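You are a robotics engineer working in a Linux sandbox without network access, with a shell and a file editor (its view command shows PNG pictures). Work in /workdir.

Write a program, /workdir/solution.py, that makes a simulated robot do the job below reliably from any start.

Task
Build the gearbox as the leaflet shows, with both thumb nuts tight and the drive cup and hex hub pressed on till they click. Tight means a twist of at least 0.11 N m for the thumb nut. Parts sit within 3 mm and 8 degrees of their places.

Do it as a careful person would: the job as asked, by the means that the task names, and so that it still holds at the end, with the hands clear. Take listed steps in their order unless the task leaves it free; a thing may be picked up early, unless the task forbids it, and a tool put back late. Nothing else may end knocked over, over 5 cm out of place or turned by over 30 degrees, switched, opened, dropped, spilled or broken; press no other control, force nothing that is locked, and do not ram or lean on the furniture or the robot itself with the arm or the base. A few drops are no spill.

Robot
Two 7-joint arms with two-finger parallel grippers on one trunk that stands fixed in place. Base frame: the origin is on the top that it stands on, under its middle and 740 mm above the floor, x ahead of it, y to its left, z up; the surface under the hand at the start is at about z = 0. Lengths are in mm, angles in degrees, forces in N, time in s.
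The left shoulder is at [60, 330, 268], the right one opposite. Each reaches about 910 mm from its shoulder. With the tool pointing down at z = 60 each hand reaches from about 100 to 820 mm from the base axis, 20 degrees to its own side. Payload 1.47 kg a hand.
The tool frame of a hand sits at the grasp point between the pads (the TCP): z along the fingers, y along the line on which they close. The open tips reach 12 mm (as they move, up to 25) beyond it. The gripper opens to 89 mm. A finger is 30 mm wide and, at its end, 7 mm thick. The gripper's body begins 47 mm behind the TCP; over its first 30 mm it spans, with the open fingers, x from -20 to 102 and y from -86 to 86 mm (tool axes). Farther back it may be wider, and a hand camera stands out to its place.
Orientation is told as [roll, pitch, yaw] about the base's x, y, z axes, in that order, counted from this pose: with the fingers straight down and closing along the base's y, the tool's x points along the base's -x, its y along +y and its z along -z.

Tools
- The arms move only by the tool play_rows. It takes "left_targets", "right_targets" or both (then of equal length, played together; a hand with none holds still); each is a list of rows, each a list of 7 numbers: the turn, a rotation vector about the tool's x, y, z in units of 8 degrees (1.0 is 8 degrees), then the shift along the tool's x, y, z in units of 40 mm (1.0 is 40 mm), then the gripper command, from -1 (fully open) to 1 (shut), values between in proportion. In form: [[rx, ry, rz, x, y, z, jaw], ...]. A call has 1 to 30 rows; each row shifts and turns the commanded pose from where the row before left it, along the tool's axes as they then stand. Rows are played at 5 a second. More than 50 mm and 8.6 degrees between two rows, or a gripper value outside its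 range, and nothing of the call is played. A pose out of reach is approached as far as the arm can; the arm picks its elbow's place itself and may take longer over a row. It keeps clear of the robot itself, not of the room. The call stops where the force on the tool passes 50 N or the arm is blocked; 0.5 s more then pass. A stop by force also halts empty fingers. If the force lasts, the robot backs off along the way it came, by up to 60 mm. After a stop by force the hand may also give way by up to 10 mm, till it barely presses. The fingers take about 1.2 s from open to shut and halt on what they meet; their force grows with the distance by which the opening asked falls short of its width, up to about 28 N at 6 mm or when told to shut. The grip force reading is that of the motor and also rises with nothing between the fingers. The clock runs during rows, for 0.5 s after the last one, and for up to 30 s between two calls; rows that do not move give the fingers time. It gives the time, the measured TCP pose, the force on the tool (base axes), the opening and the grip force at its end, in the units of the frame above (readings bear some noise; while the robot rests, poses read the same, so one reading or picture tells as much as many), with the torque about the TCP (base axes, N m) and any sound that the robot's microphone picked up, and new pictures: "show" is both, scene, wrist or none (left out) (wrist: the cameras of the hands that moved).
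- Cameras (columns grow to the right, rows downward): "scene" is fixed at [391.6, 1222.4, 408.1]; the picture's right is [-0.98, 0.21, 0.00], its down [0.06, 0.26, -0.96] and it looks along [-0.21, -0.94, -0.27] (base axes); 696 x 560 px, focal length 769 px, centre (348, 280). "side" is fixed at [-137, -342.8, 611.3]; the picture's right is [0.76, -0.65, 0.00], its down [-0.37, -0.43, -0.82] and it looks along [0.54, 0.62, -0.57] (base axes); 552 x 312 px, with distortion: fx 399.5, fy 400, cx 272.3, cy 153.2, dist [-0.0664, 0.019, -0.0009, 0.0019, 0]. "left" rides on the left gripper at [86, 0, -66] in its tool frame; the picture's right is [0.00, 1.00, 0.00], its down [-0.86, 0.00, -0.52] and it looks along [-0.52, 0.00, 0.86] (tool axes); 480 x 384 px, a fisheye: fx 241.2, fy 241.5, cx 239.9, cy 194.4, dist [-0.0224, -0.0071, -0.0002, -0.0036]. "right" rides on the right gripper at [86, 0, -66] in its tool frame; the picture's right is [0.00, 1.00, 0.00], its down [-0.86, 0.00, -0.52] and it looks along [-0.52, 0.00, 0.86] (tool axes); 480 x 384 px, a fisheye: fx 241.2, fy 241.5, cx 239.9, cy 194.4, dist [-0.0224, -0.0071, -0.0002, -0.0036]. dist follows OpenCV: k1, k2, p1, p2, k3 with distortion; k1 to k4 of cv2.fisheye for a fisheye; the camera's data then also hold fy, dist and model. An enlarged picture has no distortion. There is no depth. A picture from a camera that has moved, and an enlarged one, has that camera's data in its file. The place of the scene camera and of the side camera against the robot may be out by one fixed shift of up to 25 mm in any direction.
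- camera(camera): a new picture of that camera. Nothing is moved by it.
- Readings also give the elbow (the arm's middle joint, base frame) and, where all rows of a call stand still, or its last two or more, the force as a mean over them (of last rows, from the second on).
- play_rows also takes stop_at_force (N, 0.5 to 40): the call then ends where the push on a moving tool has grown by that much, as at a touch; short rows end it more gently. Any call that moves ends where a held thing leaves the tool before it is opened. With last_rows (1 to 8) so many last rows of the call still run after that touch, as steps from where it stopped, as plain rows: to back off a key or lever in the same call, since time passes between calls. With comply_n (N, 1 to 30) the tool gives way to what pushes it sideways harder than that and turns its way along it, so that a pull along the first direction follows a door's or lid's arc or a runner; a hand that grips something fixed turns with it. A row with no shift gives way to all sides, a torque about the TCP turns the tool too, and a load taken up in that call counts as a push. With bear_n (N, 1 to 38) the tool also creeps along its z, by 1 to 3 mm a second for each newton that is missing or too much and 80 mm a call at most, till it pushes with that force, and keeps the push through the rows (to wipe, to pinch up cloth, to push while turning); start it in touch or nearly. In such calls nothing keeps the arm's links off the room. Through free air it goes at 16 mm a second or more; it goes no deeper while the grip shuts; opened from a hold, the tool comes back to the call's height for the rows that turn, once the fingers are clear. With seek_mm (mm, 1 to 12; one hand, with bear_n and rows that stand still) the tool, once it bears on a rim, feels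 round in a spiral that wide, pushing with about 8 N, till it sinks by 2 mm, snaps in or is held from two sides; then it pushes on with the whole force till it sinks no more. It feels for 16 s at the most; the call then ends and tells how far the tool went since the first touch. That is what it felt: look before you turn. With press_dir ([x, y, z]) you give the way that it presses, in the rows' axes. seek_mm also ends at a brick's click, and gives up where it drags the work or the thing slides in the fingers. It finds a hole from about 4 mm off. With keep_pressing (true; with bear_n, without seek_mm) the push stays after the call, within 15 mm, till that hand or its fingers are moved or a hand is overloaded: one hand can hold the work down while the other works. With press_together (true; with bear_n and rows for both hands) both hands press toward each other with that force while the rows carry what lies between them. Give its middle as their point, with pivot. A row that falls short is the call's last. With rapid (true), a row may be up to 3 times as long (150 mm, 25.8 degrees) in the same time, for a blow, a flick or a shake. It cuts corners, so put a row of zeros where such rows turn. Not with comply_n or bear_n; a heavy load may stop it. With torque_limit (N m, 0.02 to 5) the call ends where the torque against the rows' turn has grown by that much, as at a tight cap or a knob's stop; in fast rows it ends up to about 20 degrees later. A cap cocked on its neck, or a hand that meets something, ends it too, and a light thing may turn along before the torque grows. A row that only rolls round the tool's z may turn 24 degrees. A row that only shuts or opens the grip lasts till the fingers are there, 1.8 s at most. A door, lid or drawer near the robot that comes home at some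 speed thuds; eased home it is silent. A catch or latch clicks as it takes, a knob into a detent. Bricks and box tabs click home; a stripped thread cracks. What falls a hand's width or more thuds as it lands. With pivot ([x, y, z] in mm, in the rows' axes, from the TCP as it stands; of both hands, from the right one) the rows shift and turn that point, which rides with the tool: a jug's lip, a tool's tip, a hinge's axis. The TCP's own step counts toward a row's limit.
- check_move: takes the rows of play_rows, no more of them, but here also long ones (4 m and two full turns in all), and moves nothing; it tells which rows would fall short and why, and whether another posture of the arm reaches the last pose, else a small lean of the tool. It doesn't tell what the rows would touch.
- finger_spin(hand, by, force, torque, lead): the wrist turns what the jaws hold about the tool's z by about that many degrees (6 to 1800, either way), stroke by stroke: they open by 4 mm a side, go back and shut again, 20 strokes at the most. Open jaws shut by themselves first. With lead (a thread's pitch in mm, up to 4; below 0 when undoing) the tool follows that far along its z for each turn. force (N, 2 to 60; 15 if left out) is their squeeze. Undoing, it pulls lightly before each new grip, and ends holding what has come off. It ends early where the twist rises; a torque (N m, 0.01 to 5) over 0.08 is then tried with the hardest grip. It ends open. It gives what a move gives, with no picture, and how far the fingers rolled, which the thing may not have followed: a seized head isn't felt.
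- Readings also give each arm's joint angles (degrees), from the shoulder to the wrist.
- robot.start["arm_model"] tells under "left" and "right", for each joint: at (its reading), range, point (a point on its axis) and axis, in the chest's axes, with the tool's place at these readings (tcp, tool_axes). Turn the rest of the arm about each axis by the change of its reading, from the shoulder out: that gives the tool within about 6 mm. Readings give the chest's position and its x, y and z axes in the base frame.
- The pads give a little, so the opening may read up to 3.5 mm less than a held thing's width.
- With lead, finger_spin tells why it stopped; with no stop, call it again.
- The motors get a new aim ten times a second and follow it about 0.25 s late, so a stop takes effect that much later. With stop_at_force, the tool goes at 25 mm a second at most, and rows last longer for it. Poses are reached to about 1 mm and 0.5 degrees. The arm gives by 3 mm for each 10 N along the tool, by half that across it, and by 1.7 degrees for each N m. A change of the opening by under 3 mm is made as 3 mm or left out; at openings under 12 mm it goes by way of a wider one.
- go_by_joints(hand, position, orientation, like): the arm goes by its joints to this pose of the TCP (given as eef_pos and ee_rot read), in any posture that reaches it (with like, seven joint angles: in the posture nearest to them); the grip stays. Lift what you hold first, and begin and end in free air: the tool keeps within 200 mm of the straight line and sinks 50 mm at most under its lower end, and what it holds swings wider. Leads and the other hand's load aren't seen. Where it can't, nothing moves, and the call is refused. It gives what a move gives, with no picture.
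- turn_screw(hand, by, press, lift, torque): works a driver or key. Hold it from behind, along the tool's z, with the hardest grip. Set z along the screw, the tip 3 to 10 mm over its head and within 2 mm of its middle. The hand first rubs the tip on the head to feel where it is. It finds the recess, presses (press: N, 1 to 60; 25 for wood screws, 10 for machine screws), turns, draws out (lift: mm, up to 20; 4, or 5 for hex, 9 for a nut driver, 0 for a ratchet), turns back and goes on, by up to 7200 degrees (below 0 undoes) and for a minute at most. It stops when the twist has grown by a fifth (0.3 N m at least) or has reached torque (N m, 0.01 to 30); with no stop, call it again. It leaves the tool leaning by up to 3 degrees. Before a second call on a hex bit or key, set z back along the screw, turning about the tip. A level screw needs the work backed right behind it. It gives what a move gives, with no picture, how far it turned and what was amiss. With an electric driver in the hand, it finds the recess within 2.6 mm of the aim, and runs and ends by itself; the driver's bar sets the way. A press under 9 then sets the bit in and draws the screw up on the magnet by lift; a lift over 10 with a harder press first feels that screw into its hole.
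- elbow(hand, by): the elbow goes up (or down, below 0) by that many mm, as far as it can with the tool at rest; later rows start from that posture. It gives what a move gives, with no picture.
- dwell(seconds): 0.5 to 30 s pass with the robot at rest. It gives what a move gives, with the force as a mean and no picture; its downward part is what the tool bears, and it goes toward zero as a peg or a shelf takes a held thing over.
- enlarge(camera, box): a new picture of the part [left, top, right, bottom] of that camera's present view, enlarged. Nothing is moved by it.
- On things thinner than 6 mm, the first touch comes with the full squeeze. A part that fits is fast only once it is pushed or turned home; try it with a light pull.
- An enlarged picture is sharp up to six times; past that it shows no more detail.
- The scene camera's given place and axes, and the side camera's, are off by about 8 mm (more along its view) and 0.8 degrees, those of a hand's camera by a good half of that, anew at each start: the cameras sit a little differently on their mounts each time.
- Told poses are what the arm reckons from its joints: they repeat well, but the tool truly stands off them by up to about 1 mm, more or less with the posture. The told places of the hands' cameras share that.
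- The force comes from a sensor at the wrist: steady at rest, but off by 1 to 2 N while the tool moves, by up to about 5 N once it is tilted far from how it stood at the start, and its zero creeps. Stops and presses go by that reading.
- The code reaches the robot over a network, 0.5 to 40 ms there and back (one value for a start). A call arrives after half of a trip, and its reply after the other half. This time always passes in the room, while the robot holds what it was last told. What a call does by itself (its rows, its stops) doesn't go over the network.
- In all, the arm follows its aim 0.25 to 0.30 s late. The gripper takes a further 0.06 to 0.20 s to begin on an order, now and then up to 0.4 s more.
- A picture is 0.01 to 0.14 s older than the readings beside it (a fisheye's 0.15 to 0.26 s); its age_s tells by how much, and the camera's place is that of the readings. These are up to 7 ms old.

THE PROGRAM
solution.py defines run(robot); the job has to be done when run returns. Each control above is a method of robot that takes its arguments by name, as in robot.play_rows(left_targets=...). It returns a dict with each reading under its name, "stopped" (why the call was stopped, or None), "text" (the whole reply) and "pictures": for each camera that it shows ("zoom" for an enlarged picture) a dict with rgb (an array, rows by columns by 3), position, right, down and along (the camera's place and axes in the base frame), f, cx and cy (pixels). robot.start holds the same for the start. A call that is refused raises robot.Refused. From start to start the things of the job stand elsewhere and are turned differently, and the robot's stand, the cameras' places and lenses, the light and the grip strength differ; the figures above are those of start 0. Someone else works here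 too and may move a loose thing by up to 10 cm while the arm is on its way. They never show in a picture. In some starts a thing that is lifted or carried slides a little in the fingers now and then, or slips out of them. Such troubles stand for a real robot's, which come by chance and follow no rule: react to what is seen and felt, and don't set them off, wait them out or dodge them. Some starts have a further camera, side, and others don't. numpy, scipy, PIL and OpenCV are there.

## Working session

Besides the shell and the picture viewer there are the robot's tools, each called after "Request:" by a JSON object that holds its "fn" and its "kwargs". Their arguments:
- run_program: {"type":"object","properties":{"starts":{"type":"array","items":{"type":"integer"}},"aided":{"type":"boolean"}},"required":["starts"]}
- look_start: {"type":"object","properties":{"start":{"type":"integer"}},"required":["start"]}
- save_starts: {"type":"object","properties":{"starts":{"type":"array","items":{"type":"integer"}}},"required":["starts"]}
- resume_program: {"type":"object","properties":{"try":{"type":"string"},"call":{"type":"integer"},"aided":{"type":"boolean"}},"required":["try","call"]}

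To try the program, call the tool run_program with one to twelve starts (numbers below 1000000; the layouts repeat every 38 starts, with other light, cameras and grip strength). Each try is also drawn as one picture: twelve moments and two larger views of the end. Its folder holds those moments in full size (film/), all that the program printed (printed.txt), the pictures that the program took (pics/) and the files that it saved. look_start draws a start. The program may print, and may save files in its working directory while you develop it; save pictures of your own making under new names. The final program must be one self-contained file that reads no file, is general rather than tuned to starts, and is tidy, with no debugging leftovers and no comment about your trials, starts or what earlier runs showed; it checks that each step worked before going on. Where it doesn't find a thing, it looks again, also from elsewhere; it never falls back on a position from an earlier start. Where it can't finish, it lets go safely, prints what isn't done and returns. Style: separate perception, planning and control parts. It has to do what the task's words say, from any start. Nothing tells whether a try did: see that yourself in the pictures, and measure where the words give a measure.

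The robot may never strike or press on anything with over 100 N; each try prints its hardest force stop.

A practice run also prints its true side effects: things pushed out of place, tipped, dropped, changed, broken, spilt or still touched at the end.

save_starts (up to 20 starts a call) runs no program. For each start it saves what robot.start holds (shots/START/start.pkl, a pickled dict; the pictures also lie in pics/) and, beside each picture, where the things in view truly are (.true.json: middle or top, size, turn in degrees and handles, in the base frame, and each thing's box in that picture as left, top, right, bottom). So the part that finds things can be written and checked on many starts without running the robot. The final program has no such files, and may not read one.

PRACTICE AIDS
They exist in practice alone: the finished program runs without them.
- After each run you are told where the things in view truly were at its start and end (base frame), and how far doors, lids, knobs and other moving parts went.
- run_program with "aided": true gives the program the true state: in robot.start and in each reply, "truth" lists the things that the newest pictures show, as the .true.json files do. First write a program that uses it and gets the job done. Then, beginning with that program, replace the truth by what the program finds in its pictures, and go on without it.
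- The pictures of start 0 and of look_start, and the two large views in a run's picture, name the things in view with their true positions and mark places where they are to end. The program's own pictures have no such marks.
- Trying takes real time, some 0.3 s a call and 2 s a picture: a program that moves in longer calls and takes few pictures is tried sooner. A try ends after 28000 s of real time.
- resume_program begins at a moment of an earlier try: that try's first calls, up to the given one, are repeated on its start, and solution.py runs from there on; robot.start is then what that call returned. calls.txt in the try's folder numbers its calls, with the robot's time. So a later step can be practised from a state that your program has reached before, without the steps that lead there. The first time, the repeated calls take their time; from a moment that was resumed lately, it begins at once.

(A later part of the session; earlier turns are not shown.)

```bash
cd /workdir && cat src/60_job.py
```

```text
# ======================================================================================
# The job
# ======================================================================================

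STRAIGHT_UP = (shift(z=LIFT),)
GROPES = ((), polygon(4, 1.3), polygon(6, 2.2))


class Job:
    """Builds the gearbox step by step. A step tells whether it is seen to be done, and is tried till it is."""

    def __init__(self, robot):
        self.bench = Bench()
        self.arms = {hand: Arm(robot, hand) for hand in HANDS}
        self.eyes = Eyes(robot, self.arms, self.bench)
        self.planner = Planner(self.arms, self.bench)
        self.lost_near, self.settled = None, []
        self.steps = [("find the kit", self.survey), ("bring the base within both hands' reach", self.place_base)]
        for seat in SEATS:
            self.steps.append((f"fit the {seat.name}", partial(self.install, seat)))
            if seat in NUTS:
                self.steps.append((f"tighten the {seat.name}", partial(self.tighten, seat)))
            if seat in CAPS:
                self.steps.append((f"press the {seat.name} home", partial(self.press, seat)))

    def run(self):
        while self.steps and self.attempt(*self.steps[0]):
            del self.steps[0]
        self.attempt("take the hands away", self.withdraw)
        print("Not done: " + "; ".join(name for name, _ in self.steps) if self.steps else "The gearbox is built.")

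    def attempt(self, name, step):
        """Tries a step till it has worked, and learns from each try that has not."""
        self.planner.forgive()
        for _ in range(14):
            try:
                self.free_hands()
                if step():
                    return True
            except Exception as failure:
                print(f"{name}: {failure if isinstance(failure, Failed) else repr(failure)}")
                self.lost_near = failure.near if isinstance(failure, Lost) else None
                if isinstance(failure, Balked):
                    self.planner.shun(failure.hand, failure.tool, failure.joints)
        return False

    # ---- getting about ----

    def go(self, hand, posture, alone=True):
        if alone:
            self.park(other_hand(hand))
        if not is_near(self.arms[hand].tool, posture.tool, 1.5, 1):
            route = self.planner.route(hand, posture)
            if not route:
                raise Balked(f"there is no free route for the {hand} arm", hand, posture.tool)
            self.arms[hand].follow(route)

    def park(self, hand):
        self.go(hand, self.planner.parking(hand), alone=False)

    def free_hands(self):
        """Lets go of whatever a step that went wrong has left in the hands, and lifts them."""
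        for arm in sorted(self.arms.values(), key=lambda arm: -arm.tool[2, 3]):
            if arm.way_out:
                if not arm.load:
                    arm.set_fingers(max(arm.opening, min(arm.width + 7, OPEN), 16))
                arm.back_out()
            if arm.load:
                self.set_down(arm)

    def withdraw(self):
        for hand in HANDS:
            self.park(hand)
        return True

    # ---- finding things ----

    def survey(self):
        for arm in sorted(self.arms.values(), key=lambda arm: abs(arm.tool[1, 3])):
            if not self.bench.base:
                arm.move(shift(z=max(0, 370 - arm.tool[2, 3])) @ arm.tool, step=20, settle=True)
                self.go(arm.hand, self.planner.overview(arm.hand), alone=False)
        for hand in HANDS:
            if not self.bench.base:
                self.eyes.find_leaflets(hand)
        for hand in HANDS:
            self.eyes.search(hand, [BASE])
        self.find(BASE)
        for hand in sorted(HANDS, key=lambda hand: -self.planner.base_distance(hand)):
            if self.planner.base_distance(hand) < 620:
                self.calibrate(hand)
        if not self.eyes.corrections:
            raise Failed("neither camera gets near the base")
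        for hand in sorted(self.eyes.corrections, key=self.planner.base_distance):
            if any(map(self.bench.missing, KINDS)):
                self.go(hand, self.planner.overview(hand))
                self.eyes.find_leaflets(hand)
                self.eyes.search(hand, KINDS, least=CERTAIN)
        self.bench.note_span()
        self.look_round(KINDS, 6)
        return True

    def calibrate(self, hand):
        """Works out how the hand's camera sits on its mount, from three views of the base."""
        sightings, eyes = [], []
        for reach in (270, 185, 225, 250, 205):
            _, posture = self.planner.lookout([hand], self.bench.heart(self.bench.base), reach, eyes)
            if posture and len(sightings) < 3:
                self.go(hand, posture)
                eyes.append(self.arms[hand].eye)
                sightings += filter(None, [self.eyes.sight_base(hand)])
        if len(sightings) >= 2:
            self.eyes.calibrate(hand, sightings)
            self.planner.hands = list(self.eyes.corrections)
        elif len(eyes) >= 3:
            self.bench.things.remove(self.bench.base)
            raise Failed("the base is not where it was seen")

    def find(self, kind):
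        """Makes sure that the place of a part of this kind is known."""
        self.look_round([kind], 14)
        if not self.bench.all(kind):
            raise Failed(f"the {kind.name} is nowhere to be seen")

    def look_round(self, kinds, most):
        """Looks for what is missing of these kinds from one place after another."""
        hands = [arm.hand for arm in self.arms.values() if arm.load] or self.planner.hands
        eyes = []
        for count, (target, reach) in enumerate(self.planner.search_targets(self.lost_near)[:most]):
            if not any(map(self.bench.missing, kinds)):
                break
            hand, posture = self.planner.lookout(hands, target, reach, eyes)
            if posture:
                self.go(hand, posture)
                eyes.append(self.arms[hand].eye)
                known = list(self.bench.things)
                self.eyes.search(hand, kinds, askew=count > 0 and len(kinds) == 1)
                self.verify([thing for thing in self.bench.things if thing not in known])
                if self.bench.span:
                    self.bench.note_span()

    def verify(self, things):
        """Forgets those of these small parts that were a poor match and do not show from a second side."""
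        for thing in things:
            hand = thing.kind.round and thing.score < CERTAIN + 0.06 and self.come_close(thing)
            if hand and not self.eyes.confirm(hand, thing):
                self.bench.forget(thing)

    def come_close(self, thing):
        """Brings a camera close to a thing from a new side; gives its hand, if there is a way."""
        hand, posture = self.planner.lookout(self.planner.hands, self.bench.heart(thing), 200,
                                             [arm.eye for arm in self.arms.values()])
        if posture:
            self.go(hand, posture)
        return hand

    # ---- carrying parts ----

    def take(self, kind, choose):
        """Takes a part of this kind in the way that choose picks, after a close look; gives the arm."""
        self.find(kind)
        things, seen_by = self.bench.all(kind), []
        for _ in range(6):
            transfer = (seen_by and choose(things, seen_by[-1:])) or choose(things, self.planner.hands)
            if not transfer:
                if things == self.bench.all(kind):
                    self.free(things[0])
                raise Lost(f"the {kind.name} was hemmed in", self.bench.heart(things[0]))
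            arm, things = self.arms[transfer.take.hand], [transfer.thing]
            if seen_by[-1:] == [arm.hand] and is_near(arm.tool, transfer.take.above.tool, 25, 20):
                break
            arm.set_fingers(transfer.take.opening)
            self.go(arm.hand, transfer.take.above)
            if seen_by[-2:] == [arm.hand] * 2:
                break
            self.examine(arm.hand, transfer.thing)
            seen_by.append(arm.hand)
        else:
            raise Failed(f"the {kind.name} looks different each time")
        self.close_on(transfer.take, transfer.hold.width, f"the {kind.name}")
        hold = replace(transfer.hold, tool=transfer.hold.tool @ inverse(transfer.take.at.tool) @ arm.tool)
        arm.load = Load(kind, self.bench.model(kind), hold)
        self.bench.things.remove(transfer.thing)
        arm.back_out()
        return arm

    def examine(self, hand, thing):
        for rack in self.bench.near(thing, RACK_DEPTHS):
            self.eyes.check_rack(hand, rack)
        self.eyes.check(hand, thing)

    def free(self, thing):
        """Has another look at a part that the fingers cannot get round, and then makes room round it."""
        before = thing.pose
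        if hand := self.come_close(thing):
            self.examine(hand, thing)
        if distance(before[:3, 3], thing.pose[:3, 3]) > 3:
            return
        if not any(map(self.shove, [thing] + self.bench.near(thing, (COVER, BASE)))):
            raise Failed(f"neither hand can get at the {thing.kind.name}")

    def shove(self, thing):
        """Slides a thing away from its neighbours with the shut fingers, and tells whether there was a way."""
        stop, push = self.planner.shove(thing)
        if stop:
            arm = self.arms[stop.hand]
            arm.set_fingers(0)
            self.go(arm.hand, stop.above)
            if arm.enter(stop):
                back = pose(-6 * unit(push[:3, 3]))
                arm.way_out = [back, shift(z=LIFT) @ back]
                arm.move(push @ stop.at.tool, step=5, stop_at_force=6)
                thing.pose = back @ arm.tool @ inverse(stop.at.tool) @ thing.pose
            arm.back_out()
            self.eyes.check(arm.hand, thing)
        return bool(stop)

    def close_on(self, stop, width, what):
        """Comes down to a stop and shuts the fingers on something of this width."""
        arm = self.arms[stop.hand]
        arm.set_fingers(stop.opening)
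        if not arm.enter(stop):
            raise Balked(f"the fingers met something on the way to {what}", stop.hand, stop.at.tool)
        arm.set_fingers(0)
        if not arm.grips(width):
            raise Balked(f"the fingers shut to {arm.width} mm on {what}", stop.hand, stop.at.tool)

    def check_load(self, arm):
        """Measures how the part lies in the fingers."""
        seen = self.eyes.check_load(arm.hand)
        if seen is None:
            raise Failed(f"the {arm.load.kind.name} does not show in the fingers")
        arm.load.hold = replace(arm.load.hold, tool=inverse(seen) @ arm.tool)

    def let_go(self, arm, opening):
        arm.load, arm.way_out = None, STRAIGHT_UP
        arm.set_fingers(opening)
        arm.back_out()

    def set_down(self, arm, goals=NO_POSES):
        """Sets the part in the hand down, on its way to these poses."""
        load = arm.load
        stop = self.planner.way_down(arm.hand, load, goals)
        self.go(arm.hand, stop.above)
        arm.move(stop.above.tool, shift(z=8) @ stop.at.tool, step=5, stop_at_force=4)
        arm.feel(shift(z=-2) @ stop.at.tool, 3)
        self.bench.things.append(Thing(load.kind, arm.tool @ inverse(load.hold.tool)))
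        self.let_go(arm, stop.opening)

    def place_base(self):
        """Makes sure that the base stands where both hands can work on it and both cameras have seen it."""
        self.find(BASE)
        if not self.planner.suits(self.bench.base.pose):
            self.move_base()
            return False
        for hand in set(HANDS) - set(self.eyes.corrections):
            self.calibrate(hand)
        return len(self.eyes.corrections) == len(HANDS)

    def move_base(self):
        places = self.planner.better_places()
        arm = self.take(BASE, partial(self.planner.way_to, places))
        self.set_down(arm, places)
        self.eyes.check(arm.hand, self.bench.base)
        for hand in (arm.hand, other_hand(arm.hand)):
            self.calibrate(hand)

    # ---- fitting parts ----

    def install(self, seat):
        """Brings a part to its seat; where one grip will not do, sets it down on the way."""
        self.find(BASE)
        if seat in self.bench.built:
            return self.inspect(seat)
        self.find(seat.kind)
        if self.bench.adopt(seat):
            return self.inspect(seat)
        if seat.kind is BEARING and self.bench.at_seat(seat) and self.settled.count(seat) < 2:
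            return self.settle(seat)
        if not self.planner.can_fit(seat, self.bench.base.pose):
            self.move_base()
            return False
        arm = self.take(seat.kind, partial(self.planner.way_to, self.planner.seat_goals(seat)))
        for asides in GROPES:
            stop = self.line_up(arm, seat)
            if not stop or (len(asides) and seat.kind.count > 1 and self.eyes.finds_in(arm.hand, seat)):
                break
            if self.lower(arm, seat, stop, asides):
                self.bench.build(seat, seat.home)
                self.let_go(arm, stop.opening)
                return self.inspect(seat, arm.hand)
            print(f"the {seat.name} did not go in")
            self.planner.shun(arm.hand, stop.at.tool)
            arm.move(stop.above.tool, step=20, settle=True)
        self.set_down(arm, self.planner.seat_goals(seat))
        return False

    def line_up(self, arm, seat):
        """Measures the part and its seat from close above; gives the stop, or None if there is none."""
        def plan():
            return self.planner.nearest(self.planner.leaves(arm.hand, arm.load.hold, self.planner.seat_goals(seat)))

        stop = plan()
        for _ in range(4):
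            if not stop:
                break
            self.go(arm.hand, self.planner.vantage(stop, 70 * (seat is LID)))
            self.check_load(arm)
            try:
                self.eyes.check(arm.hand, self.bench.base)
            except Lost as lost:
                self.planner.shun(arm.hand, stop.at.tool)
                self.lost_near = lost.near
                self.find(BASE)
                stop = plan()
                continue
            earlier, stop = stop, plan()
            if stop and is_near(earlier.above.tool, stop.above.tool, 20, 16):
                return stop
        return None

    def lower(self, arm, seat, stop, asides):
        """Lowers the part into its seat, or else this far beside it; tells whether it went in far enough."""
        def tool_at(height, aside=(0, 0)):
            return shift(*aside, height - seat.release) @ stop.at.tool

        if not is_near(arm.tool, stop.above.tool, 20, 16):
            arm.move(stop.above.tool, step=20)
        arm.move(stop.above.tool, tool_at(seat.meet + 3), step=5, stop_at_force=min(seat.force, 6))
        free = arm.push
        for aside in ((0, 0), *asides):
            if any(aside):
                arm.move(tool_at(seat.meet + 3, aside), step=5)
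            for harder in (0, 2, 4)[:2 if any(aside) else 3]:
                arm.feel(tool_at(seat.lowest, aside), seat.force + harder)
                if arm.tool[2, 3] < tool_at(seat.enough)[2, 3]:
                    if seat in CAPS:
                        arm.ease(free)
                    return True
        return False

    def come_over(self, seat, foot, opening):
        """Brings the fingertips over the part in a seat; gives the stop at which they have pushed it to this height."""
        stop = self.planner.pressing(seat, foot, opening)
        for _ in range(3):
            arm = self.arms[stop.hand]
            arm.set_fingers(opening)
            self.go(arm.hand, stop.above)
            self.eyes.check(arm.hand, self.bench.base)
            stop = self.planner.pressing(seat, foot, opening)
            if stop.hand == arm.hand and is_near(arm.tool, stop.above.tool, 20, 16):
                arm.way_out = STRAIGHT_UP
                if not arm.move(stop.above.tool, shift(z=15) @ stop.at.tool, step=5, stop_at_force=4):
                    arm.feel(shift(z=-1) @ stop.at.tool, 4)
                return stop
        raise Failed("the base looks different each time")

    def settle(self, seat):
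        """Pushes a bearing that lies askew in the mouth of its seat level, with a fingertip on each side."""
        for thing, _ in self.bench.at_seat(seat):
            self.bench.things.remove(thing)
        self.bench.build(seat, seat.home)
        self.settled.append(seat)
        stop = self.come_over(seat, seat.home, 13)
        arm = self.arms[stop.hand]
        arm.feel(shift(z=-2) @ stop.at.tool, 10)
        arm.back_out()
        return self.inspect(seat, arm.hand)

    def inspect(self, seat, hand=None):
        """Looks whether the part stands in its seat, if need be from other sides."""
        eyes = []
        for _ in range(3):
            if not hand:
                hand, posture = self.planner.lookout(HANDS, self.bench.seat_heart(seat), 190, eyes)
                if not posture:
                    break
                self.go(hand, posture)
            self.eyes.check(hand, self.bench.base)
            height = self.eyes.seated_height(hand, seat)
            if height is not None and height < seat.highest:
                if seat in NUTS + CAPS:
                    self.bench.build(seat, height)
                return True
            eyes.append(self.arms[hand].eye)
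            hand = None
        self.bench.build(seat, None)
        raise Lost(f"the {seat.name} does not stand in its place", self.bench.heart(self.bench.base))

    # ---- the thumb nuts ----

    def tighten(self, seat):
        """One hand holds the gearbox by its other end while the other turns the nut down."""
        self.find(BASE)
        if seat not in self.bench.built:
            self.install(seat)
            return False
        plan = self.planner.tightening(seat, self.bench.base.pose, self.bench.built)
        if not plan:
            self.move_base()
            return False
        holder, spinner = self.arms[plan.holder.hand], self.arms[plan.spinner.hand]
        before = self.bench.base.pose
        holder.set_fingers(plan.holder.opening)
        self.go(holder.hand, plan.holder.above)
        self.eyes.check(holder.hand, self.bench.base)
        if not is_near(before, self.bench.base.pose, 4, 3):
            return False
        self.close_on(carried(plan.holder, before, self.bench.base.pose), plan.width, "the gearbox")
        spinner.set_fingers(NUT_OPENING)
        self.go(spinner.hand, plan.spinner.above, alone=False)
        self.eyes.check(spinner.hand, self.bench.base)
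        start = plan.spinner.at.tool.copy()
        start[:2, 3] = apply(self.bench.base.pose, (seat.x, 0, NUT_GRIP_HEIGHT))[:2]
        stop = replace(plan.spinner, at=Posture(start, plan.spinner.at.joints),
                       above=Posture(shift(z=LIFT) @ start, plan.spinner.above.joints))
        self.run_down(stop, plan.arc)
        self.bench.build(seat, NUT_SEATED)
        self.let_go(spinner, NUT_OPENING)
        self.park(spinner.hand)
        self.let_go(holder, plan.holder.opening)
        return self.inspect(seat, holder.hand) and self.bench.built[seat] < NUT_SEATED + 1.5

    def run_down(self, stop, arc):
        """Turns a nut in quick strokes till it bears, and then slowly till it is tight."""
        arm = self.arms[stop.hand]
        self.close_on(stop, NUT_WIDTH, "the thumb nut")
        for _ in range(int(3600 / arc)):
            if arm.stroke(arc, NUT_OPENING, torque_limit=0.1) and self.nip_up(stop, arc):
                return
            if not arm.grips(NUT_WIDTH):
                raise Failed(f"the fingers shut to {arm.width} mm on the thumb nut")
        raise Failed("the nut turns on and on")

    def nip_up(self, stop, arc):
        """Turns a nut by small steps till it has twice resisted enough; gives up if it still runs freely."""
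        arm, twists = self.arms[stop.hand], []
        for surplus in (1.28, 1.2, 1.12):
            zero = self.grip_anew(stop, arc)
            for _ in range(7):
                arm.play(rolls(8, 4.1) + [STILL])
                twists.append(arm.twist - zero)
                if sum(twist >= surplus * NUT_TWIST for twist in twists) >= 2:
                    return True
            if max(twists) < 0.4 * NUT_TWIST:
                self.grip_anew(stop, arc)
                return False
        raise Failed(f"the fingers slip on the nut at {max(twists):.2f} N m")

    def grip_anew(self, stop, arc):
        """Goes back to the start of a stroke and grips the nut; gives the twist that the empty hand reads."""
        arm = self.arms[stop.hand]
        arm.set_fingers(NUT_OPENING)
        zero = arm.twist
        turned = wrap(heading((inverse(stop.at.tool) @ arm.aim)[:, 0]) - arc / 2) + arc / 2
        arm.play(rolls(-turned, 23.9))
        arm.move(stop.at.tool)
        zero = (zero + arm.twist) / 2
        arm.set_fingers(0)
        return zero

    # ---- the drive cup and the hex hub ----

    def press(self, seat):
        """Presses a cap down its shaft with the shut fingertips, till it clicks."""
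        self.find(BASE)
        if seat not in self.bench.built:
            self.install(seat)
            return False
        arm = self.arms[self.come_over(seat, CAP_PRESSED, 0).hand]
        snaps = arm.snaps
        for force in (15, 19, 25, 35):
            if arm.snaps == snaps:
                arm.bear(force)
        foot = arm.tool[2, 3] - tip_reach(0) - seat.kind.shape.hull[:, 2].max()
        arm.let_up()
        arm.set_fingers(40)
        self.bench.build(seat, max(foot, CAP_PRESSED))
        return self.inspect(seat, arm.hand) and abs(foot - CAP_PRESSED) < 2.2


def carried(stop, before, now):
    """The stop, moved along with a thing that has gone from one pose to another."""
    motion = now @ inverse(before)
    return replace(stop, at=Posture(motion @ stop.at.tool, stop.at.joints),
                   above=Posture(motion @ stop.above.tool, stop.above.joints))


def run(robot):
    Job(robot).run()
```

```bash
cd /workdir && sed -n 466,484p runs/048_start223/log.txt | cut -c1-700; ls runs/048_start223 runs/048_start223/film; cat src/17_body.py
```

```text
[ 450  1821s]     play_ r 17 {'stop_at_force': 5} [313.3 106.8  31.5] [  -0.1   42.5 -104.5] w 31.3 F [-0.3  0.3  0. ] Tz -0.05 4s  
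[ 451  1823s]     play_ r 1  [313.2 106.6  31.4] [  -0.1   42.5 -104.5] w 19.7 F [0.  0.5 0.4] Tz -0.04 1s  
[ 452  1825s]     play_ r 6  [312.6 106.3 106.8] [  -0.1   42.5 -104.5] w 19.7 F [-0.2  0.3  0. ] Tz -0.04 2s  
[ 453  1829s]     go_by r   [272.8  36.6 306.8] [   0.1   42.4 -104.4] w 19.7 F [ 0.   0.4 -0.3] Tz -0.03 3s  
[ 454  1829s] REFUSED go_by_joints {'hand': 'right', 'position': [467.5032357349684, 135.49721983522102, 462.6402222376072], 'orientation': [-39.6639109040342, 67.48118617687561, -177.4846617229415], 'like': [32.435818805736695, -3.9126003215365124, 7.3500000000000005, 110.78681009223806, -93.11476000603277, -4.6078884699649905, 107.05216557235815]} it found no way there; nothing moved
[ 454  1829s] PRINT fit the hex hub: a move of the right arm was refused: it found no way there; nothing moved
[ 455  1830s] REFUSED go_by_joints {'hand': 'right', 'position': [410.26968412354523, 39.70568158694812, 106.405958226058], 'orientation': [-0.10230461768483272, 43.034122473238305, 179.81772949380752], 'like': [55.318517789743595, 10.90473268625857, 0.0, 132.9861870111842, -78.21730007567524, 34.99568970937674, 122.42151459573086]} it found no way there; nothing moved
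[ 455  1830s] PRINT fit the hex hub: a move of the right arm was refused: it found no way there; nothing moved
[ 456  1832s] REFUSED go_by_joints {'hand': 'right', 'position': [411.1706983791857, 162.12953100802488, 280.2065451254398], 'orientation': [-30.068820061095025, 50.88748402191485, -176.3699736950096], 'like': [46.259285336346785, 3.0964412754987993, 4.9, 121.36538670854952, -95.76705084523402, 9.21771905433259, 123.72366580885074]} it found no way there; nothing moved
[ 456  1832s] PRINT fit the hex hub: a move of the right arm was refused: it found no way there; nothing moved
[ 457  1834s]     go_by r   [266.7  26.1 417.4] [  -0.1   42.2 -104.5] w 19.7 F [-0.3  0.3 -0.1] Tz -0.04 2s  
[ 458  1834s] REFUSED go_by_joints {'hand': 'right', 'position': [394.50757797709787, 205.09218492550116, 463.38242704711286], 'orientation': [-57.57887368760282, 57.361210712257076, 176.48720848496419], 'like': [38.84264355461635, 0.9674989953451636, 8.866666666666667, 102.23712132760124, -110.88050250544293, -10.861067295103929, 136.37370335003712]} it found no way there; nothing moved
[ 458  1834s] PRINT fit the hex hub: a move of the right arm was refused: it found no way there; nothing moved
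[ 459  1836s]     play_ r 3  [266.9  26.4 467. ] [  -0.1   42.1 -104.5] w 19.7 F [-0.3  0.4 -0.3] Tz -0.05 2s  
[ 460  1837s] REFUSED go_by_joints {'hand': 'right', 'position': [383.0011108097548, 220.09982972422392, 511.9216998013652], 'orientation': [-65.75598007950302, 57.085568271605595, 173.89503725775592], 'like': [37.30931022128302, 2.9674989953451636, 10.8, 94.23712132760124, -112.9471691721096, -15.861067295103929, 140.30703668337046]} it found no way there; nothing moved
[ 460  1837s] PRINT fit the hex hub: a move of the right arm was refused: it found no way there; nothing moved
[ 461  1840s]     go_by r   [263.9  21.2 577.2] [   0.    41.9 -104.3] w 19.7 F [-0.6 -0.4 -0.1] Tz -0.06 3s  
[ 462  1841s] REFUSED go_by_joints {'hand': 'right', 'position': [298.71682824843845, 250.46185767942228, 657.1610636224748], 'orientation': [-88.28383147111126, 60.96457370586077, 168.80686391322698], 'like': [38.58906798336278, 8.013647800135173, 16.733333333333334, 69.93081364350896, -121.18701488050536, -26.073325930819614, 150.1862603702293]} it found no way there; nothing moved
[ 462  1841s] PRINT fit the hex hub: a move of the right arm was refused: it found no way there; nothing moved
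runs/048_start223:
calls.txt
film
film.png
log.txt
ov
pics
pk
printed.txt
solution.py

runs/048_start223/film:
00_0s.png
01_35s.png
02_60s.png
03_100s.png
04_142s.png
05_181s.png
06_256s.png
07_320s.png
08_452s.png
09_623s.png
10_691s.png
11_794s.png
# ======================================================================================
# The robot's body
# ======================================================================================

OPEN = 88.8
LINK_RADIUS, SHOULDER_ROOM = 62.0, 34.0
JOINT_MARGINS = (10, 10, 10, 3, 10, 10, 8)
PAD_HALF_WIDTH, PAD_LENGTH = 15.0, 36.0
FINGER = Shape([Column(box(16, 3.5), 0, 42, at=(0, 3.5)), Column(box(8, 3.5), 8.5, 50, at=(0, 10)),
                Column(box(15, 10), 39, 72, at=(0, 14))])
PALM = Shape([Column(box(38, 42), -110, -46)])
TRUNK = [Obstacle(Shape([Column(55, 0, 85)]), slack=3), Obstacle(Block((-105, -35, 80), (62, 35, 120)), slack=3),
         Obstacle(Block((-200, -35, 120), (25, 35, 700)), slack=3)]
ARM_STAND = Shape([Column(63, 0, 9), Column(48, 9, 160), Column(66, 160, 330), Column(box(32, 24), 9, 75, at=(-70, 0))])
STAND_GUARD = Balls(np.array([[16.0, 0.0, 75.0]]), np.array([77.0]), None)


def tip_reach(width):
    """How far the fingertips stand beyond the TCP at this opening."""
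    return np.sqrt(55.0 ** 2 - (width / 2 - 8.9) ** 2) - 30.04


def hand_shapes(tool, width):
    """The palm and both fingers, each as a shape with its pose."""
    finger = shift(0, -width / 2, tip_reach(width)) @ turn("x", 180)
    return [(PALM, tool)] + [(FINGER, tool @ turn("z", side) @ finger) for side in (0, 180)]


@cache
def hand_balls(opening, closing_to=None):
    """Balls that fill the hand, in the tool's frame, with the tips as far out as they will come."""
    tip, pad = tip_reach(opening if closing_to is None else closing_to), opening / 2
    finger = ([(x, pad + y, tip - 1, 1, 1) for x in (-14, 14) for y in (1, 6)]
              + [(x, pad + 3.5, tip - z, 3.5, 1) for x in (-11.5, -4, 4, 11.5) for z in (3.5, 11, 22, 36)]
              + [(x, pad + 9.5, tip - z, 4, 1) for x in (-4, 4) for z in (12.5, 22, 32)]
              + [(0, pad + 12, tip - 52, 17, 2), (0, 37 + 0.33 * opening, -45, 20, 4),
                 (0, 22, -72, 30, 4), (0, 16, -105, 38, 5), (0, 16, -135, 38, 5)])
    camera = [(92, 0, -68, 22, 5), (70, 0, -95, 10, 5), (50, 0, -120, 10, 5)]
    wrist = [(-46, 0, -95, 24, 5), (0, 0, -170, 45, 8), (0, 0, -210, 45, 8), (0, 0, -247, 45, 8)]
    rows = np.vstack([finger, np.multiply(finger, (1, -1, 1, 1, 1)), camera, wrist])
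    return Balls(rows[:, :3], rows[:, 3], rows[:, 4])


class Kinematics:
    """Forward and inverse kinematics of one arm, for many postures at once."""

    def __init__(self, model, chest):
        self.zero = np.array(model["at"], float)
        self.low, self.high = np.array(model["range"], float).T + np.outer((1, -1), JOINT_MARGINS)
        self.points = np.array(model["point"], float) + chest
        self.axes = unit(model["axis"])
        tool_axes = Rotation.from_matrix(np.array(model["tool_axes"]).T).as_matrix()
        self.tool = pose(np.array(model["tcp"]) + chest, tool_axes)
        self.shoulder = self.points[0]
        self.sense = np.sign(self.axes[0, 2])
        self.skew = np.array([np.cross(np.eye(3), axis) for axis in self.axes])
        self.stand = Obstacle(ARM_STAND, shift(*self.shoulder[:2]), 2.0)
        self.guard = Obstacle(STAND_GUARD, self.stand.pose)

    def forward(self, joints):
        """Gives the tool's poses, and each joint's point and axis."""
        change = np.radians(np.atleast_2d(joints) - self.zero)
        count = len(change)
        rotation, offset = np.tile(np.eye(3), (count, 1, 1)), np.zeros((count, 3))
        points, axes = np.empty((count, 7, 3)), np.empty((count, 7, 3))
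        for i, skew in enumerate(self.skew):
            points[:, i] = rotation @ self.points[i] + offset
            axes[:, i] = rotation @ self.axes[i]
            angle = change[:, i, None, None]
            rotation = rotation @ (np.eye(3) + np.sin(angle) * skew + (1 - np.cos(angle)) * (skew @ skew))
            offset = points[:, i] - rotation @ self.points[i]
        motion = np.tile(np.eye(4), (count, 1, 1))
        motion[:, :3, :3], motion[:, :3, 3] = rotation, offset
        return motion @ self.tool, points, axes

    def solve(self, tools, seeds=None):
        """Joint angles for these tool poses, and which of them are well within the arm's range.

        The elbow stays as in the seeds, or upright, unless the last joint would pass its end.
        """
        joints, solved = self.converge(tools, self.elbow_up(tools) if seeds is None else seeds, 2)
        wrists = joints[:, 6] if seeds is None else np.array(seeds)[:, 6]
        for swivel, side in itertools.product((0, 60, -60), (1, -1)):
            cramped = np.flatnonzero(~solved & (np.abs(joints[:, 6]) > self.high[6]))
            if len(cramped):
                swung = joints[cramped] + (-swivel, 0, swivel, 0, 0, 0, 0)
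                swung[:, 6] = side * np.sign(wrists[cramped]) * (self.high[6] - 1)
                swung, better = self.converge(tools[cramped], swung, 6)
                joints[cramped[better]], solved[cramped[better]] = swung[better], True
        return joints, solved

    def converge(self, tools, seeds, fixed):
        """Newton's method from these seeds, with one joint held still."""
        joints = np.array(seeds, float)
        free, lever = np.delete(np.arange(7), fixed), 200.0
        miss = np.full(len(joints), np.inf)
        busy = np.arange(len(joints))
        for _ in range(20):
            if not len(busy):
                break
            now, points, axes = self.forward(joints[busy])
            twist = Rotation.from_matrix(tools[busy, :3, :3] @ now[:, :3, :3].transpose(0, 2, 1)).as_rotvec()
            error = np.c_[tools[busy, :3, 3] - now[:, :3, 3], lever * twist]
            miss[busy] = np.linalg.norm(error, axis=1)
            jacobian = np.concatenate([np.cross(axes, now[:, None, :3, 3] - points), lever * axes], axis=2)[:, free]
            normal = jacobian @ jacobian.transpose(0, 2, 1) + 25.0 * np.eye(6)
            step = np.degrees(np.linalg.solve(normal, jacobian @ error[..., None])[..., 0])
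            joints[busy[:, None], free] += step / np.maximum(1, np.abs(step).max(axis=1, keepdims=True) / 35)
            busy = busy[miss[busy] > 0.2]
        joints[:, ::2] = wrap(joints[:, ::2])
        stretch = np.linalg.norm(self.forward(joints)[1][:, 5] - self.shoulder, axis=1)
        fold = joints[:, 3] + np.minimum(np.abs(joints[:, 4]), 45) / 11
        easy = (self.slack(joints) > 0) & (stretch < 635) & (fold < self.high[3]) & (np.abs(joints[:, 2]) < 110)
        return joints, (miss < 1.0) & easy

    def elbow_up(self, tools):
        """Postures from which to solve for these tool poses."""
        wrist = tools[:, :3, 3] - 247 * tools[:, :3, 2] - self.shoulder
        bearing = np.degrees(np.arctan2(wrist[:, 1], wrist[:, 0]))
        yaw = np.degrees(np.arctan2(-tools[:, 0, 1], tools[:, 1, 1]))
        joints = np.tile([0.0, 10.0, 0.0, 115.0, 0.0, 55.0, 0.0], (len(tools), 1))
        joints[:, 0] = self.sense * bearing
        joints[:, 6] = wrap(self.sense * (bearing - yaw) - 180)
        return joints

    def slack(self, joints):
        """How far the joint that is nearest to the end of its safe range stands from it."""
        return np.minimum(joints - self.low, self.high - joints).min(axis=-1)

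    def links(self, joints):
        """Balls that fill the upper arm, and balls that fill the forearm with the elbow."""
        _, points, axes = self.forward(joints)
        upper = [points[:, 0] + back * self.sense * axes[:, 2] for back in (0, 100, 200)]
        fore = [points[:, 5] - back * self.sense * axes[:, 4] for back in (0, 70, 140, 210, 280)]
        return (Balls(np.stack(upper, axis=1), np.array([100.0, 70, 65]), np.full(3, 10.0)),
                Balls(np.stack(fore + [points[:, 3]], axis=1), np.array([60.0, 50, 50, 50, 55, 80]),
                      np.full(6, 10.0)))

    def upper_arm(self, joints):
        """Balls that fill the upper arm and the room that the robot keeps round it."""
        upper, _ = self.links(joints)
        return Balls(upper.centres, upper.radii + SHOULDER_ROOM, upper.margins)

    def body(self, joints, tool, width):
        """The whole arm with its hand, as an obstacle."""
        return Obstacle(self.upper_arm(joints) + self.links(joints)[1] + hand_balls(round(width)).at(tool[None]))
```

```bash
cd /workdir && cat tools/pk.py; ls runs/048_start223/pk | tail -5; sed -n 445,475p runs/048_start223/calls.txt | cut -c1-420
```

```text
import sys; sys.path.insert(0,'/workdir/tools')
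from vis import *
S=load(); np.set_printoptions(suppress=True,precision=2,linewidth=200)
KN={k.name:k for k in S.KINDS}; SN={s.name:s for s in S.SEATS}
class FakeArm:
    def __init__(s,d):
        s.tool,s.joints,s.width=d['tool'],d['joints'],d['width']
        s.load=d['load'] and S.Load(KN[d['load'][0]],KN[d['load'][0]],S.Hold(d['load'][1],d['load'][2]))
    shapes=S.Arm.shapes
def get(f):
    d=pickle.load(open(f,'rb')); d['pic']['rgb']=cv2.imdecode(d['pic']['rgb'],1); return d
def eyes(d):
    B=S.Bench(); B.things=[S.Thing(KN[k],P) for k,P in d['things']]; B.leaflets=d['leaflets']; B.span=d['span']
    for n,z in d['built'].items(): B.build(SN[n],z)
    E=S.Eyes(None,{h:FakeArm(a) for h,a in d['arms'].items()},B); E.corrections=dict(d['corr'])
    E.close=lambda h,p,r:E.view(h,d['pic']); E.wide=lambda h:E.view(h,d['pic'])
    return E
def files(run,pat='*'): return sorted(glob.glob(f'/workdir/runs/{run}/pk/{pat}.pkl'))
def ps(P): return f"{P[:3,3]} tilt {S.tilt_of(P):.1f} xhead {S.heading(P[:3,0]):.1f}"
0427_se.pkl
0434_me.pkl
0441_me.pkl
0442_se.pkl
0449_me.pkl
445 746.4 s dwell
446 748.4 s go_by_joints
447 750.2 s go_by_joints
448 751.2 s dwell
449 751.2 s enlarge
450 755.8 s play_rows
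451 757.1 s play_rows
452 758.9 s play_rows
453 761.9 s go_by_joints
454 763.5 s go_by_joints
455 764.9 s play_rows
456 766.7 s go_by_joints
457 768.8 s go_by_joints
458 772.2 s go_by_joints
459 777.7 s go_by_joints
460 779.4 s go_by_joints
461 780.4 s dwell
462 784.0 s play_rows
463 785.7 s play_rows
464 786.9 s play_rows
465 788.6 s play_rows
466 790.7 s go_by_joints
467 792.7 s go_by_joints
468 793.7 s dwell
```

```bash
cd /workdir; cat tools/b.sh; ls tools
```

```text
#!/bin/bash
# b.sh final | b.sh SKIP_NUTS UNTIL
cd /workdir
if [ "$1" = final ]; then cat src/*.py > solution.py
else cat src/*.py > solution.py; echo "SKIP_NUTS, UNTIL, DROP, SEED = $1, ${2:-0}, ${3:-0}, ${4:-0}" >> solution.py; cat tools/dev_tail.py >> solution.py; fi
python -c "import solution"; date
b.sh
d1.pkl
dev_tail.py
dimfit.py
drop.py
ed.py
exp_main.py
lay.py
lg.sh
lib0.py
lib1.py
m2.sh
mock.py
mont.py
near.py
ov.py
pk.py
pm.py
refu.py
refu2.py
refu3.py
replay.py
rp.sh
st.sh
t_dim.py
t_rec.py
t_spot.py
tg.sh
vis.py
why.py
```

```bash
cd /workdir && sed -n 480,560p runs/048_start223/log.txt | grep -v PRINT | cut -c1-200; cat runs/048_start223/printed.txt | tail -5; cat tools/dev_tail.py
```

```text
[ 460  1837s] REFUSED go_by_joints {'hand': 'right', 'position': [383.0011108097548, 220.09982972422392, 511.9216998013652], 'orientation': [-65.75598007950302, 57.085568271605595, 173.89503725775592]
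[ 461  1840s]     go_by r   [263.9  21.2 577.2] [   0.    41.9 -104.3] w 19.7 F [-0.6 -0.4 -0.1] Tz -0.06 3s  
[ 462  1841s] REFUSED go_by_joints {'hand': 'right', 'position': [298.71682824843845, 250.46185767942228, 657.1610636224748], 'orientation': [-88.28383147111126, 60.96457370586077, 168.80686391322698]
[ 463  1843s] REFUSED go_by_joints {'hand': 'right', 'position': [284.09220802772177, 238.47924703826024, 698.8844823557687], 'orientation': [-98.75318684170628, 64.12141445870809, 157.41909685314735]
[ 464  1846s]     go_by r   [224.4 164.9 693.1] [ -77.7   66.4 -175.1] w 19.7 F [-0.5  0.1  0.1] Tz -0.09 3s  
[ 465  1847s] REFUSED go_by_joints {'hand': 'right', 'position': [352.4606355250277, 139.66853561565165, 766.2198616701572], 'orientation': [-103.15923108913769, 26.466118011788, 132.85692134453086], 
[ 466  1853s]     go_by r   [412.  249.6 647.9] [-92.5  33.7 143.4] w 19.7 F [-0.3  0.1  0.2] Tz -0.07 6s  
[ 467  1855s] REFUSED go_by_joints {'hand': 'right', 'position': [528.9345311929604, 221.5194207682122, 369.37484296566174], 'orientation': [-55.159624096452504, 22.58554692770487, 122.16264719009531]
[ 468  1856s] REFUSED go_by_joints {'hand': 'right', 'position': [546.97033128519, 195.73521536107333, 470.36103715298464], 'orientation': [-71.56286135520298, 21.64600256978457, 109.00619455990443], 
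[ 469  1857s] REFUSED go_by_joints {'hand': 'right', 'position': [544.5875929995719, 163.64303817153018, 517.944617784447], 'orientation': [-72.65944696294999, 19.953320366391594, 105.53343350169429],
[ 470  1859s] REFUSED go_by_joints {'hand': 'right', 'position': [413.9216420735409, 232.7644169995131, 458.30394506448323], 'orientation': [-62.01536444902623, -7.466879683105877, 126.51797296808097]
[ 471  1860s] REFUSED go_by_joints {'hand': 'right', 'position': [473.89500010140773, 193.16662817183538, 612.3503670093123], 'orientation': [-81.58934521878555, -3.227064586491506, 125.53401986630082
[ 472  1861s] REFUSED go_by_joints {'hand': 'right', 'position': [668.290624492211, -56.16808023953132, 612.3503670093125], 'orientation': [-81.58934521878557, -3.2270645864915317, 98.11269808899264],
[ 472  1861s] GIVEN UP fit the hex hub
[ 472  1861s] STEP take the hands away
[ 473  1863s] REFUSED go_by_joints {'hand': 'right', 'position': [506.9080753268589, 197.45910876378883, 355.2279532792841], 'orientation': [-59.359099398130255, 38.44254340860971, 142.80960573310023]
[ 474  1864s] REFUSED go_by_joints {'hand': 'right', 'position': [497.47880437057165, 139.37146800680745, 499.34745478417364], 'orientation': [-67.81734630725339, 33.087706130476064, 133.398212637199]
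[ 475  1866s] REFUSED go_by_joints {'hand': 'right', 'position': [499.70638092743343, 167.81039821264474, 432.5419732346892], 'orientation': [-64.08289246441699, 35.00366697531483, 138.2387838213688],
[ 476  1867s] REFUSED go_by_joints {'hand': 'right', 'position': [519.9601159011684, 225.24703063560122, 384.2258540877846], 'orientation': [-65.55009483789705, 31.513427688623306, 127.37474127222134]
[ 477  1869s] REFUSED go_by_joints {'hand': 'right', 'position': [429.9955007697283, 222.33369988191606, 458.30562578890164], 'orientation': [-62.27150298538633, -0.6128305831801907, 128.4936473626523
[ 478  1870s] REFUSED go_by_joints {'hand': 'right', 'position': [457.7781848785198, 155.36988815841016, 537.6855863493741], 'orientation': [-63.281086128931115, -4.548809314782926, 119.70383243807072
[ 479  1872s] REFUSED go_by_joints {'hand': 'right', 'position': [675.5846372920473, -208.18942388178795, 537.6855863493743], 'orientation': [-63.28108612893113, -4.548809314782914, 80.22420299063484]
[ 480  1874s] REFUSED go_by_joints {'hand': 'right', 'position': [338.5985832437495, 264.92899523849024, 270.83097247617206], 'orientation': [-35.21684178595675, 47.89863856298088, -177.37108476530864
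[ 481  1875s] REFUSED go_by_joints {'hand': 'right', 'position': [536.7165840728426, 154.49695802462725, 452.3779843833656], 'orientation': [-3.6107579585804115, 72.90426490494744, -145.18047428979693
[ 482  1879s]     go_by r   [575.4 112.9 320.5] [-51.5  37.9 153.6] w 19.7 F [-1.1 -0.4 -0.3] Tz -0.06 3s  
[ 483  1881s]     go_by r   [409.7  39.8 106.2] [ -0.1  43.  179.8] w 19.7 F [0.1 0.2 0.2] Tz -0.01 2s  
[ 485  1886s]     play_ r 15 {'stop_at_force': 4} [410.5  39.8  39.1] [ -0.1  43.  179.8] w 19.7 F [0.2 0.1 0.2] Tz -0.01 4s  
[ 486  1888s]     play_ r 5 {'stop_at_force': 3} [410.8  40.1  31.3] [ -0.2  43.  179.7] w 19.7 F [0.2 0.1 0.7] Tz 0.0 2s stopped in row 5 (right hand): FORCE; the  
[ 487  1889s]     play_ r 1  [409.5  39.8  31.2] [ -0.2  43.  179.7] w 25.9 F [0.2 0.1 0.2] Tz 0.0 1s  
[ 488  1890s]     play_ r 6  [410.5  39.6 106.6] [ -0.2  43.  179.7] w 25.9 F [0.2 0.1 0. ] Tz 0.0 1s  
[ 489  1892s]     go_by r   [ 502.6 -224.6  252.9] [ 22.5  26.1 171.7] w 25.9 F [0.3 0.1 0.2] Tz -0.01 2s  
[ 490  1894s]     go_by r   [ 390.4 -330.1  349.9] [   0.     0.1 -179.8] w 25.9 F [-0.1  0.   0. ] Tz 0.0 2s  
[ 491  1894s] DONE take the hands away
1894s 491 calls; 24 troubles; take the hands away: a move of the right arm was refused: it found no way there; nothing moved Not done: fit the hex hub; press the hex hub home


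# ---------------- development harness (not part of the final program) ----------------
import os, pickle, time, traceback
np.set_printoptions(suppress=True, precision=1, linewidth=200)
DEV = {"n": 0, "t0": time.time(), "k": 0}
def log(*a):
    DEV["f"].write(f"[{DEV['n']:4d} {time.time()-DEV['t0']:5.0f}s] " + " ".join(map(str, a)) + "\n"); DEV["f"].flush()
def ps(P):
    return f"{P[:3,3]} t{tilt_of(P):.1f} h{heading(P[:3,2 if tilt_of(P)>10 else 0]):.1f}"
class Spy:
    def __init__(s, robot): s.r = robot; s.Refused = robot.Refused; s.start = robot.start; s.truth = None
    def __getattr__(s, name):
        f = getattr(s.r, name)
        def g(**k):
            DEV["n"] += 1
            t = time.time()
            try: r = f(**k)
            except s.Refused as e:
                log("REFUSED", name, {a: b for a, b in k.items() if "targets" not in a}, e); raise
            if r.get("truth"): DEV["truth"] = r["truth"]
            if name in ("camera", "enlarge"):
                p = next(iter(r["pictures"].values())); DEV["pic"] = p
                return r
            h = k.get("hand") or ("left" if "left_targets" in k else "right" if "right_targets" in k else DEV.get("h", "left")); DEV["h"] = h
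            rows = k.get(h + "_targets", [])
            opt = {a: (round(b, 2) if isinstance(b, float) else b) for a, b in k.items() if "targets" not in a and a not in ("hand", "like", "position", "orientation", "seconds")}
            extra = re.findall(r"heard:[^\n]*|[^\n]*(?:short|reach)[^\n]*", r["text"])
            if name != "dwell" or DEV.get("turning"):
                log("   ", name[:5], h[0], len(rows) or "", opt or "", np.array(r[h + "_eef_pos"]), np.array(r[h + "_ee_rot"]), "w", r[h + "_grip_width"], "F", np.array(r[h + "_force"]), "Tz", r[h + "_ft_torque"][2], f"{time.time()-t:.0f}s", (r["stopped"] or "")[:90].replace("the force on the tool changed by as much as was asked", "FORCE"), extra or "", *(["|", np.array(r[other_hand(h) + "_eef_pos"]), r[other_hand(h) + "_grip_width"], "J", np.round(r[h + "_joint angles"]).astype(int)] if DEV.get("turning") else []))
            return r
        return g
def save(tag, view, items, blockers=()):
    os.makedirs("ov", exist_ok=True)
    DEV["k"] += 1
    im = np.clip(view.rgb * 1.2, 0, 255).astype(np.uint8)
    for shape, P in items:
        try:
            _, px, _ = drawn_edges(view, shape, inverse(view.pose) @ P, blockers, 2)
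            for p in px: cv2.circle(im, tuple(int(round(x * 16)) for x in p), 10, (255, 0, 255), -1, cv2.LINE_AA, 4)
        except Exception as e: pass
    name = f"ov/{DEV['n']:04d}_{tag.replace(' ', '_')}"
    cv2.imwrite(name + ".jpg", im[..., ::-1], [1, 88])
def keep(tag, **more):
    os.makedirs("pk", exist_ok=True)
    p = dict(DEV["pic"]); p["rgb"] = cv2.imencode(".png", np.asarray(p["rgb"], np.uint8))[1]
    J = DEV["job"]; B = J.bench
    pickle.dump(dict(pic=p, corr=J.eyes.corrections, things=[(t.kind.name, t.pose) for t in B.things], built={s.name: z for s, z in B.built.items()}, leaflets=B.leaflets, span=B.span,
                     arms={h: dict(tool=a.tool, joints=a.joints, width=a.width, load=a.load and (a.load.kind.name, a.load.hold.tool, a.load.hold.width)) for h, a in J.arms.items()}, truth=DEV.get("truth"), **more),
                open(f"pk/{DEV['n']:04d}_{tag.replace(' ', '_')}.pkl", "wb"))
def wrap_(cls, name, after=None, before=None):
    f = getattr(cls, name)
    def g(self, *a, **k):
        if before: before(self, *a, **k)
        t = time.process_time()
        r = f(self, *a, **k)
        DEV["cpu"] = time.process_time() - t
        if after: after(self, r, *a, **k)
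        return r
    setattr(cls, name, g)
def a_close(s, v, hand, point, radius): DEV["view"] = v
def a_wide(s, v, hand): save("wide_" + hand, v, []); keep("wide", hand=hand)
def a_identify(s, thing, hand, kinds, point, askew):
    fit = thing; kind = thing.kind; P = thing.pose
    log("identify", kind.name, hand[0], point[:2], f"{fit.score:.2f}", ps(P) if thing.score > SURE else "-", f"cpu {DEV['cpu']:.0f}")
    save(f"id_{kind.name}_{fit.score:.2f}", DEV["view"], [(s.bench.model(kind).shape, P)]); keep("id", hand=hand, kind=kind.name, point=point)
def b_measure(s, hand, thing): DEV["was"] = thing.pose.copy()
def a_measure(s, r, hand, thing):
    v, fit = r
    log("measure", thing.kind.name, hand[0], f"{fit.score:.2f}", ps(fit.pose), "moved", fit.pose[:3, 3] - DEV["was"][:3, 3])
    save(f"me_{thing.kind.name}_{fit.score:.2f}", v, [(s.bench.model(thing.kind).shape, fit.pose)], s.blockers(v, s.bench.heart(thing), 60, thing)); keep("me", hand=hand, kind=thing.kind.name, was=DEV["was"])
def a_load(s, P, hand):
    DEV["fit"] = best_of(DEV["fits"])
    arm = s.arms[hand]; G = arm.tool @ inverse(arm.load.hold.tool); m = arm.load.model
    log("load", arm.load.kind.name, f"{DEV['fit'].score:.2f}", *([None] if P is None else ["raw/used", *[apply(inverse(arm.tool), apply(Q, m.shape.middle)) - apply(inverse(arm.tool), apply(G, m.shape.middle)) for Q in (DEV["fit"].pose, P)], round(angle_between(P[:3, 2], G[:3, 2]), 1)]))
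    save(f"lo_{arm.load.kind.name}_{DEV['fit'].score:.2f}", DEV["view"], [(m.shape, DEV["fit"].pose)], hand_shapes(arm.tool, arm.load.hold.width)); keep("lo", hand=hand)
def a_seated(s, z, hand, seat):
    fit = best_of(DEV["fits"]); f = inverse(s.bench.base.pose) @ fit.pose
    log("seated", seat.name, z and round(z, 2), f"{fit.score:.2f}", f[:3, 3] - (seat.x, 0, 0), f"t{tilt_of(f):.1f}")
    save(f"se_{seat.kind.name}_{fit.score:.2f}", DEV["view"], [(seat.kind.shape, fit.pose)], [(s.bench.stack(without=seat), s.bench.base.pose)]); keep("se", hand=hand, seat=seat.name)
_recognise = recognise
def recognise(*a, **k):
    DEV["fit"] = _recognise(*a, **k); DEV.setdefault("fits", []).append(DEV["fit"]); return DEV["fit"]
_cc = camera_correction
def camera_correction(s):
    r = _cc(s); log("calibration", np.round(six_of(r[0]), 2).tolist(), ps(r[1]), f"miss {r[2]:.1f}"); return r
wrap_(Eyes, "close", a_close); wrap_(Eyes, "wide", a_wide); wrap_(Eyes, "identify", a_identify, lambda s, *a: DEV.__setitem__("fits", [])); wrap_(Eyes, "measure", a_measure, b_measure)
wrap_(Eyes, "check_load", a_load, lambda s, *a: DEV.__setitem__("fits", [])); wrap_(Eyes, "seated_height", a_seated, lambda s, *a: DEV.__setitem__("fits", []))
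wrap_(Eyes, "find_leaflets", lambda s, r, h: log("leaflets", [l[:2, 3] for l in s.bench.leaflets]))
wrap_(Job, "attempt", lambda s, r, name, step: log("DONE" if r else "GIVEN UP", name), lambda s, name, step: log("STEP", name))
wrap_(Job, "close_on", None, lambda s, stop, w, what: log("close_on", what, stop.hand, stop.at.tool[:3, 3], f"lean {leans_of(stop.at.tool[None])[0]:.0f} cost {stop.cost:.1f}"))
wrap_(Job, "lower", lambda s, r, arm, seat, stop, asides: log("lower", seat.name, r, f"foot {(arm.tool @ inverse(arm.load.hold.tool))[2,3]:.1f}"))
def print(*a):
    if "Error(" in str(a[0]): log(traceback.format_exc())
    log("PRINT", *a); DEV.setdefault("printed", []).append(" ".join(map(str, a)))
    if sum(p.startswith("tighten") for p in DEV["printed"]) >= 3: raise RuntimeError("dev abort")
_run_down = Job.run_down
def run_down(s, stop, arc):
    if SKIP_NUTS:
        s.close_on(stop, NUT_WIDTH, "the thumb nut"); s.arms[stop.hand].play(rolls(20, 20)); return
    DEV["turning"] = 1; _run_down(s, stop, arc); DEV["turning"] = 0
Job.run_down = run_down
def inject(arm, where):
    k = arm.load and arm.load.kind
    if not k or not DROP: return
    key = DEV.get("step")
    plan = DEV.setdefault("drops", {})
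    if key not in plan:
        rng = DEV["rng"]; p = DROP * (0.5 if k is BEARING else 1)
        plan[key] = rng.choice(["lift", "vantage", "lower", "lower"]) if rng.random() < p else None
    if plan[key] != where: return
    plan[key] = None
    return True
def let_fall(arm):
    log("PRINT INJECTED DROP", arm.load.kind.name, arm.tool[:3, 3]); jaw = 1 - 2 * (arm.width + 4) / OPEN
    arm.robot.play_rows(**{arm.hand + "_targets": [[0] * 6 + [jaw]] * 2}); arm.robot.play_rows(**{arm.hand + "_targets": [[0] * 6 + [1]]}); arm.rest()
def a_take(s, arm, *a):
    if inject(arm, "lift"): let_fall(arm)
def b_check_load(s, arm):
    if inject(arm, "vantage"): let_fall(arm)
def b_lower(s, arm, seat, stop, asides):
    if inject(arm, "lower"):
        arm.move(stop.above.tool, shift(z=DEV["rng"].uniform(seat.meet + 8 - seat.release, 70)) @ stop.at.tool, step=10); let_fall(arm)
wrap_(Job, "take", a_take); wrap_(Job, "check_load", None, b_check_load); wrap_(Job, "lower", None, b_lower)
wrap_(Job, "attempt", None, lambda s, name, step: DEV.__setitem__("step", name))
def run(robot):
    if "arm_model" not in robot.start or "left" not in robot.start.get("pictures", {}):
        old = pickle.load(open("/workdir/shots/0/start.pkl", "rb")); robot.start = {**old, **{k: v for k, v in robot.dwell(seconds=0.5).items() if k != "pictures"}}
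    DEV["rng"] = np.random.default_rng(int(np.asarray(robot.start["pictures"]["left"]["rgb"], int).sum()) + SEED)
    import builtins
    DEV["f"] = open("log.txt", "w")
    try:
        J = DEV["job"] = Job.__new__(Job); J.__init__(Spy(robot))
        if SKIP_NUTS:
            t = Job.tighten
            J.steps = [(n, (lambda s=s: s() or True) if n.startswith("tighten") else s) for n, s in J.steps if SKIP_NUTS == 1 or not n.startswith("tighten")]
        if UNTIL: J.steps = J.steps[:UNTIL]
        J.run()
    except Exception:
        log(traceback.format_exc()); builtins.print(traceback.format_exc()[-300:])
    P = DEV.get("printed", [])
    builtins.print(f"{time.time()-DEV['t0']:.0f}s {DEV['n']} calls; {len(P)-1} troubles;", *(p[:110] for p in P[-2:]))
```

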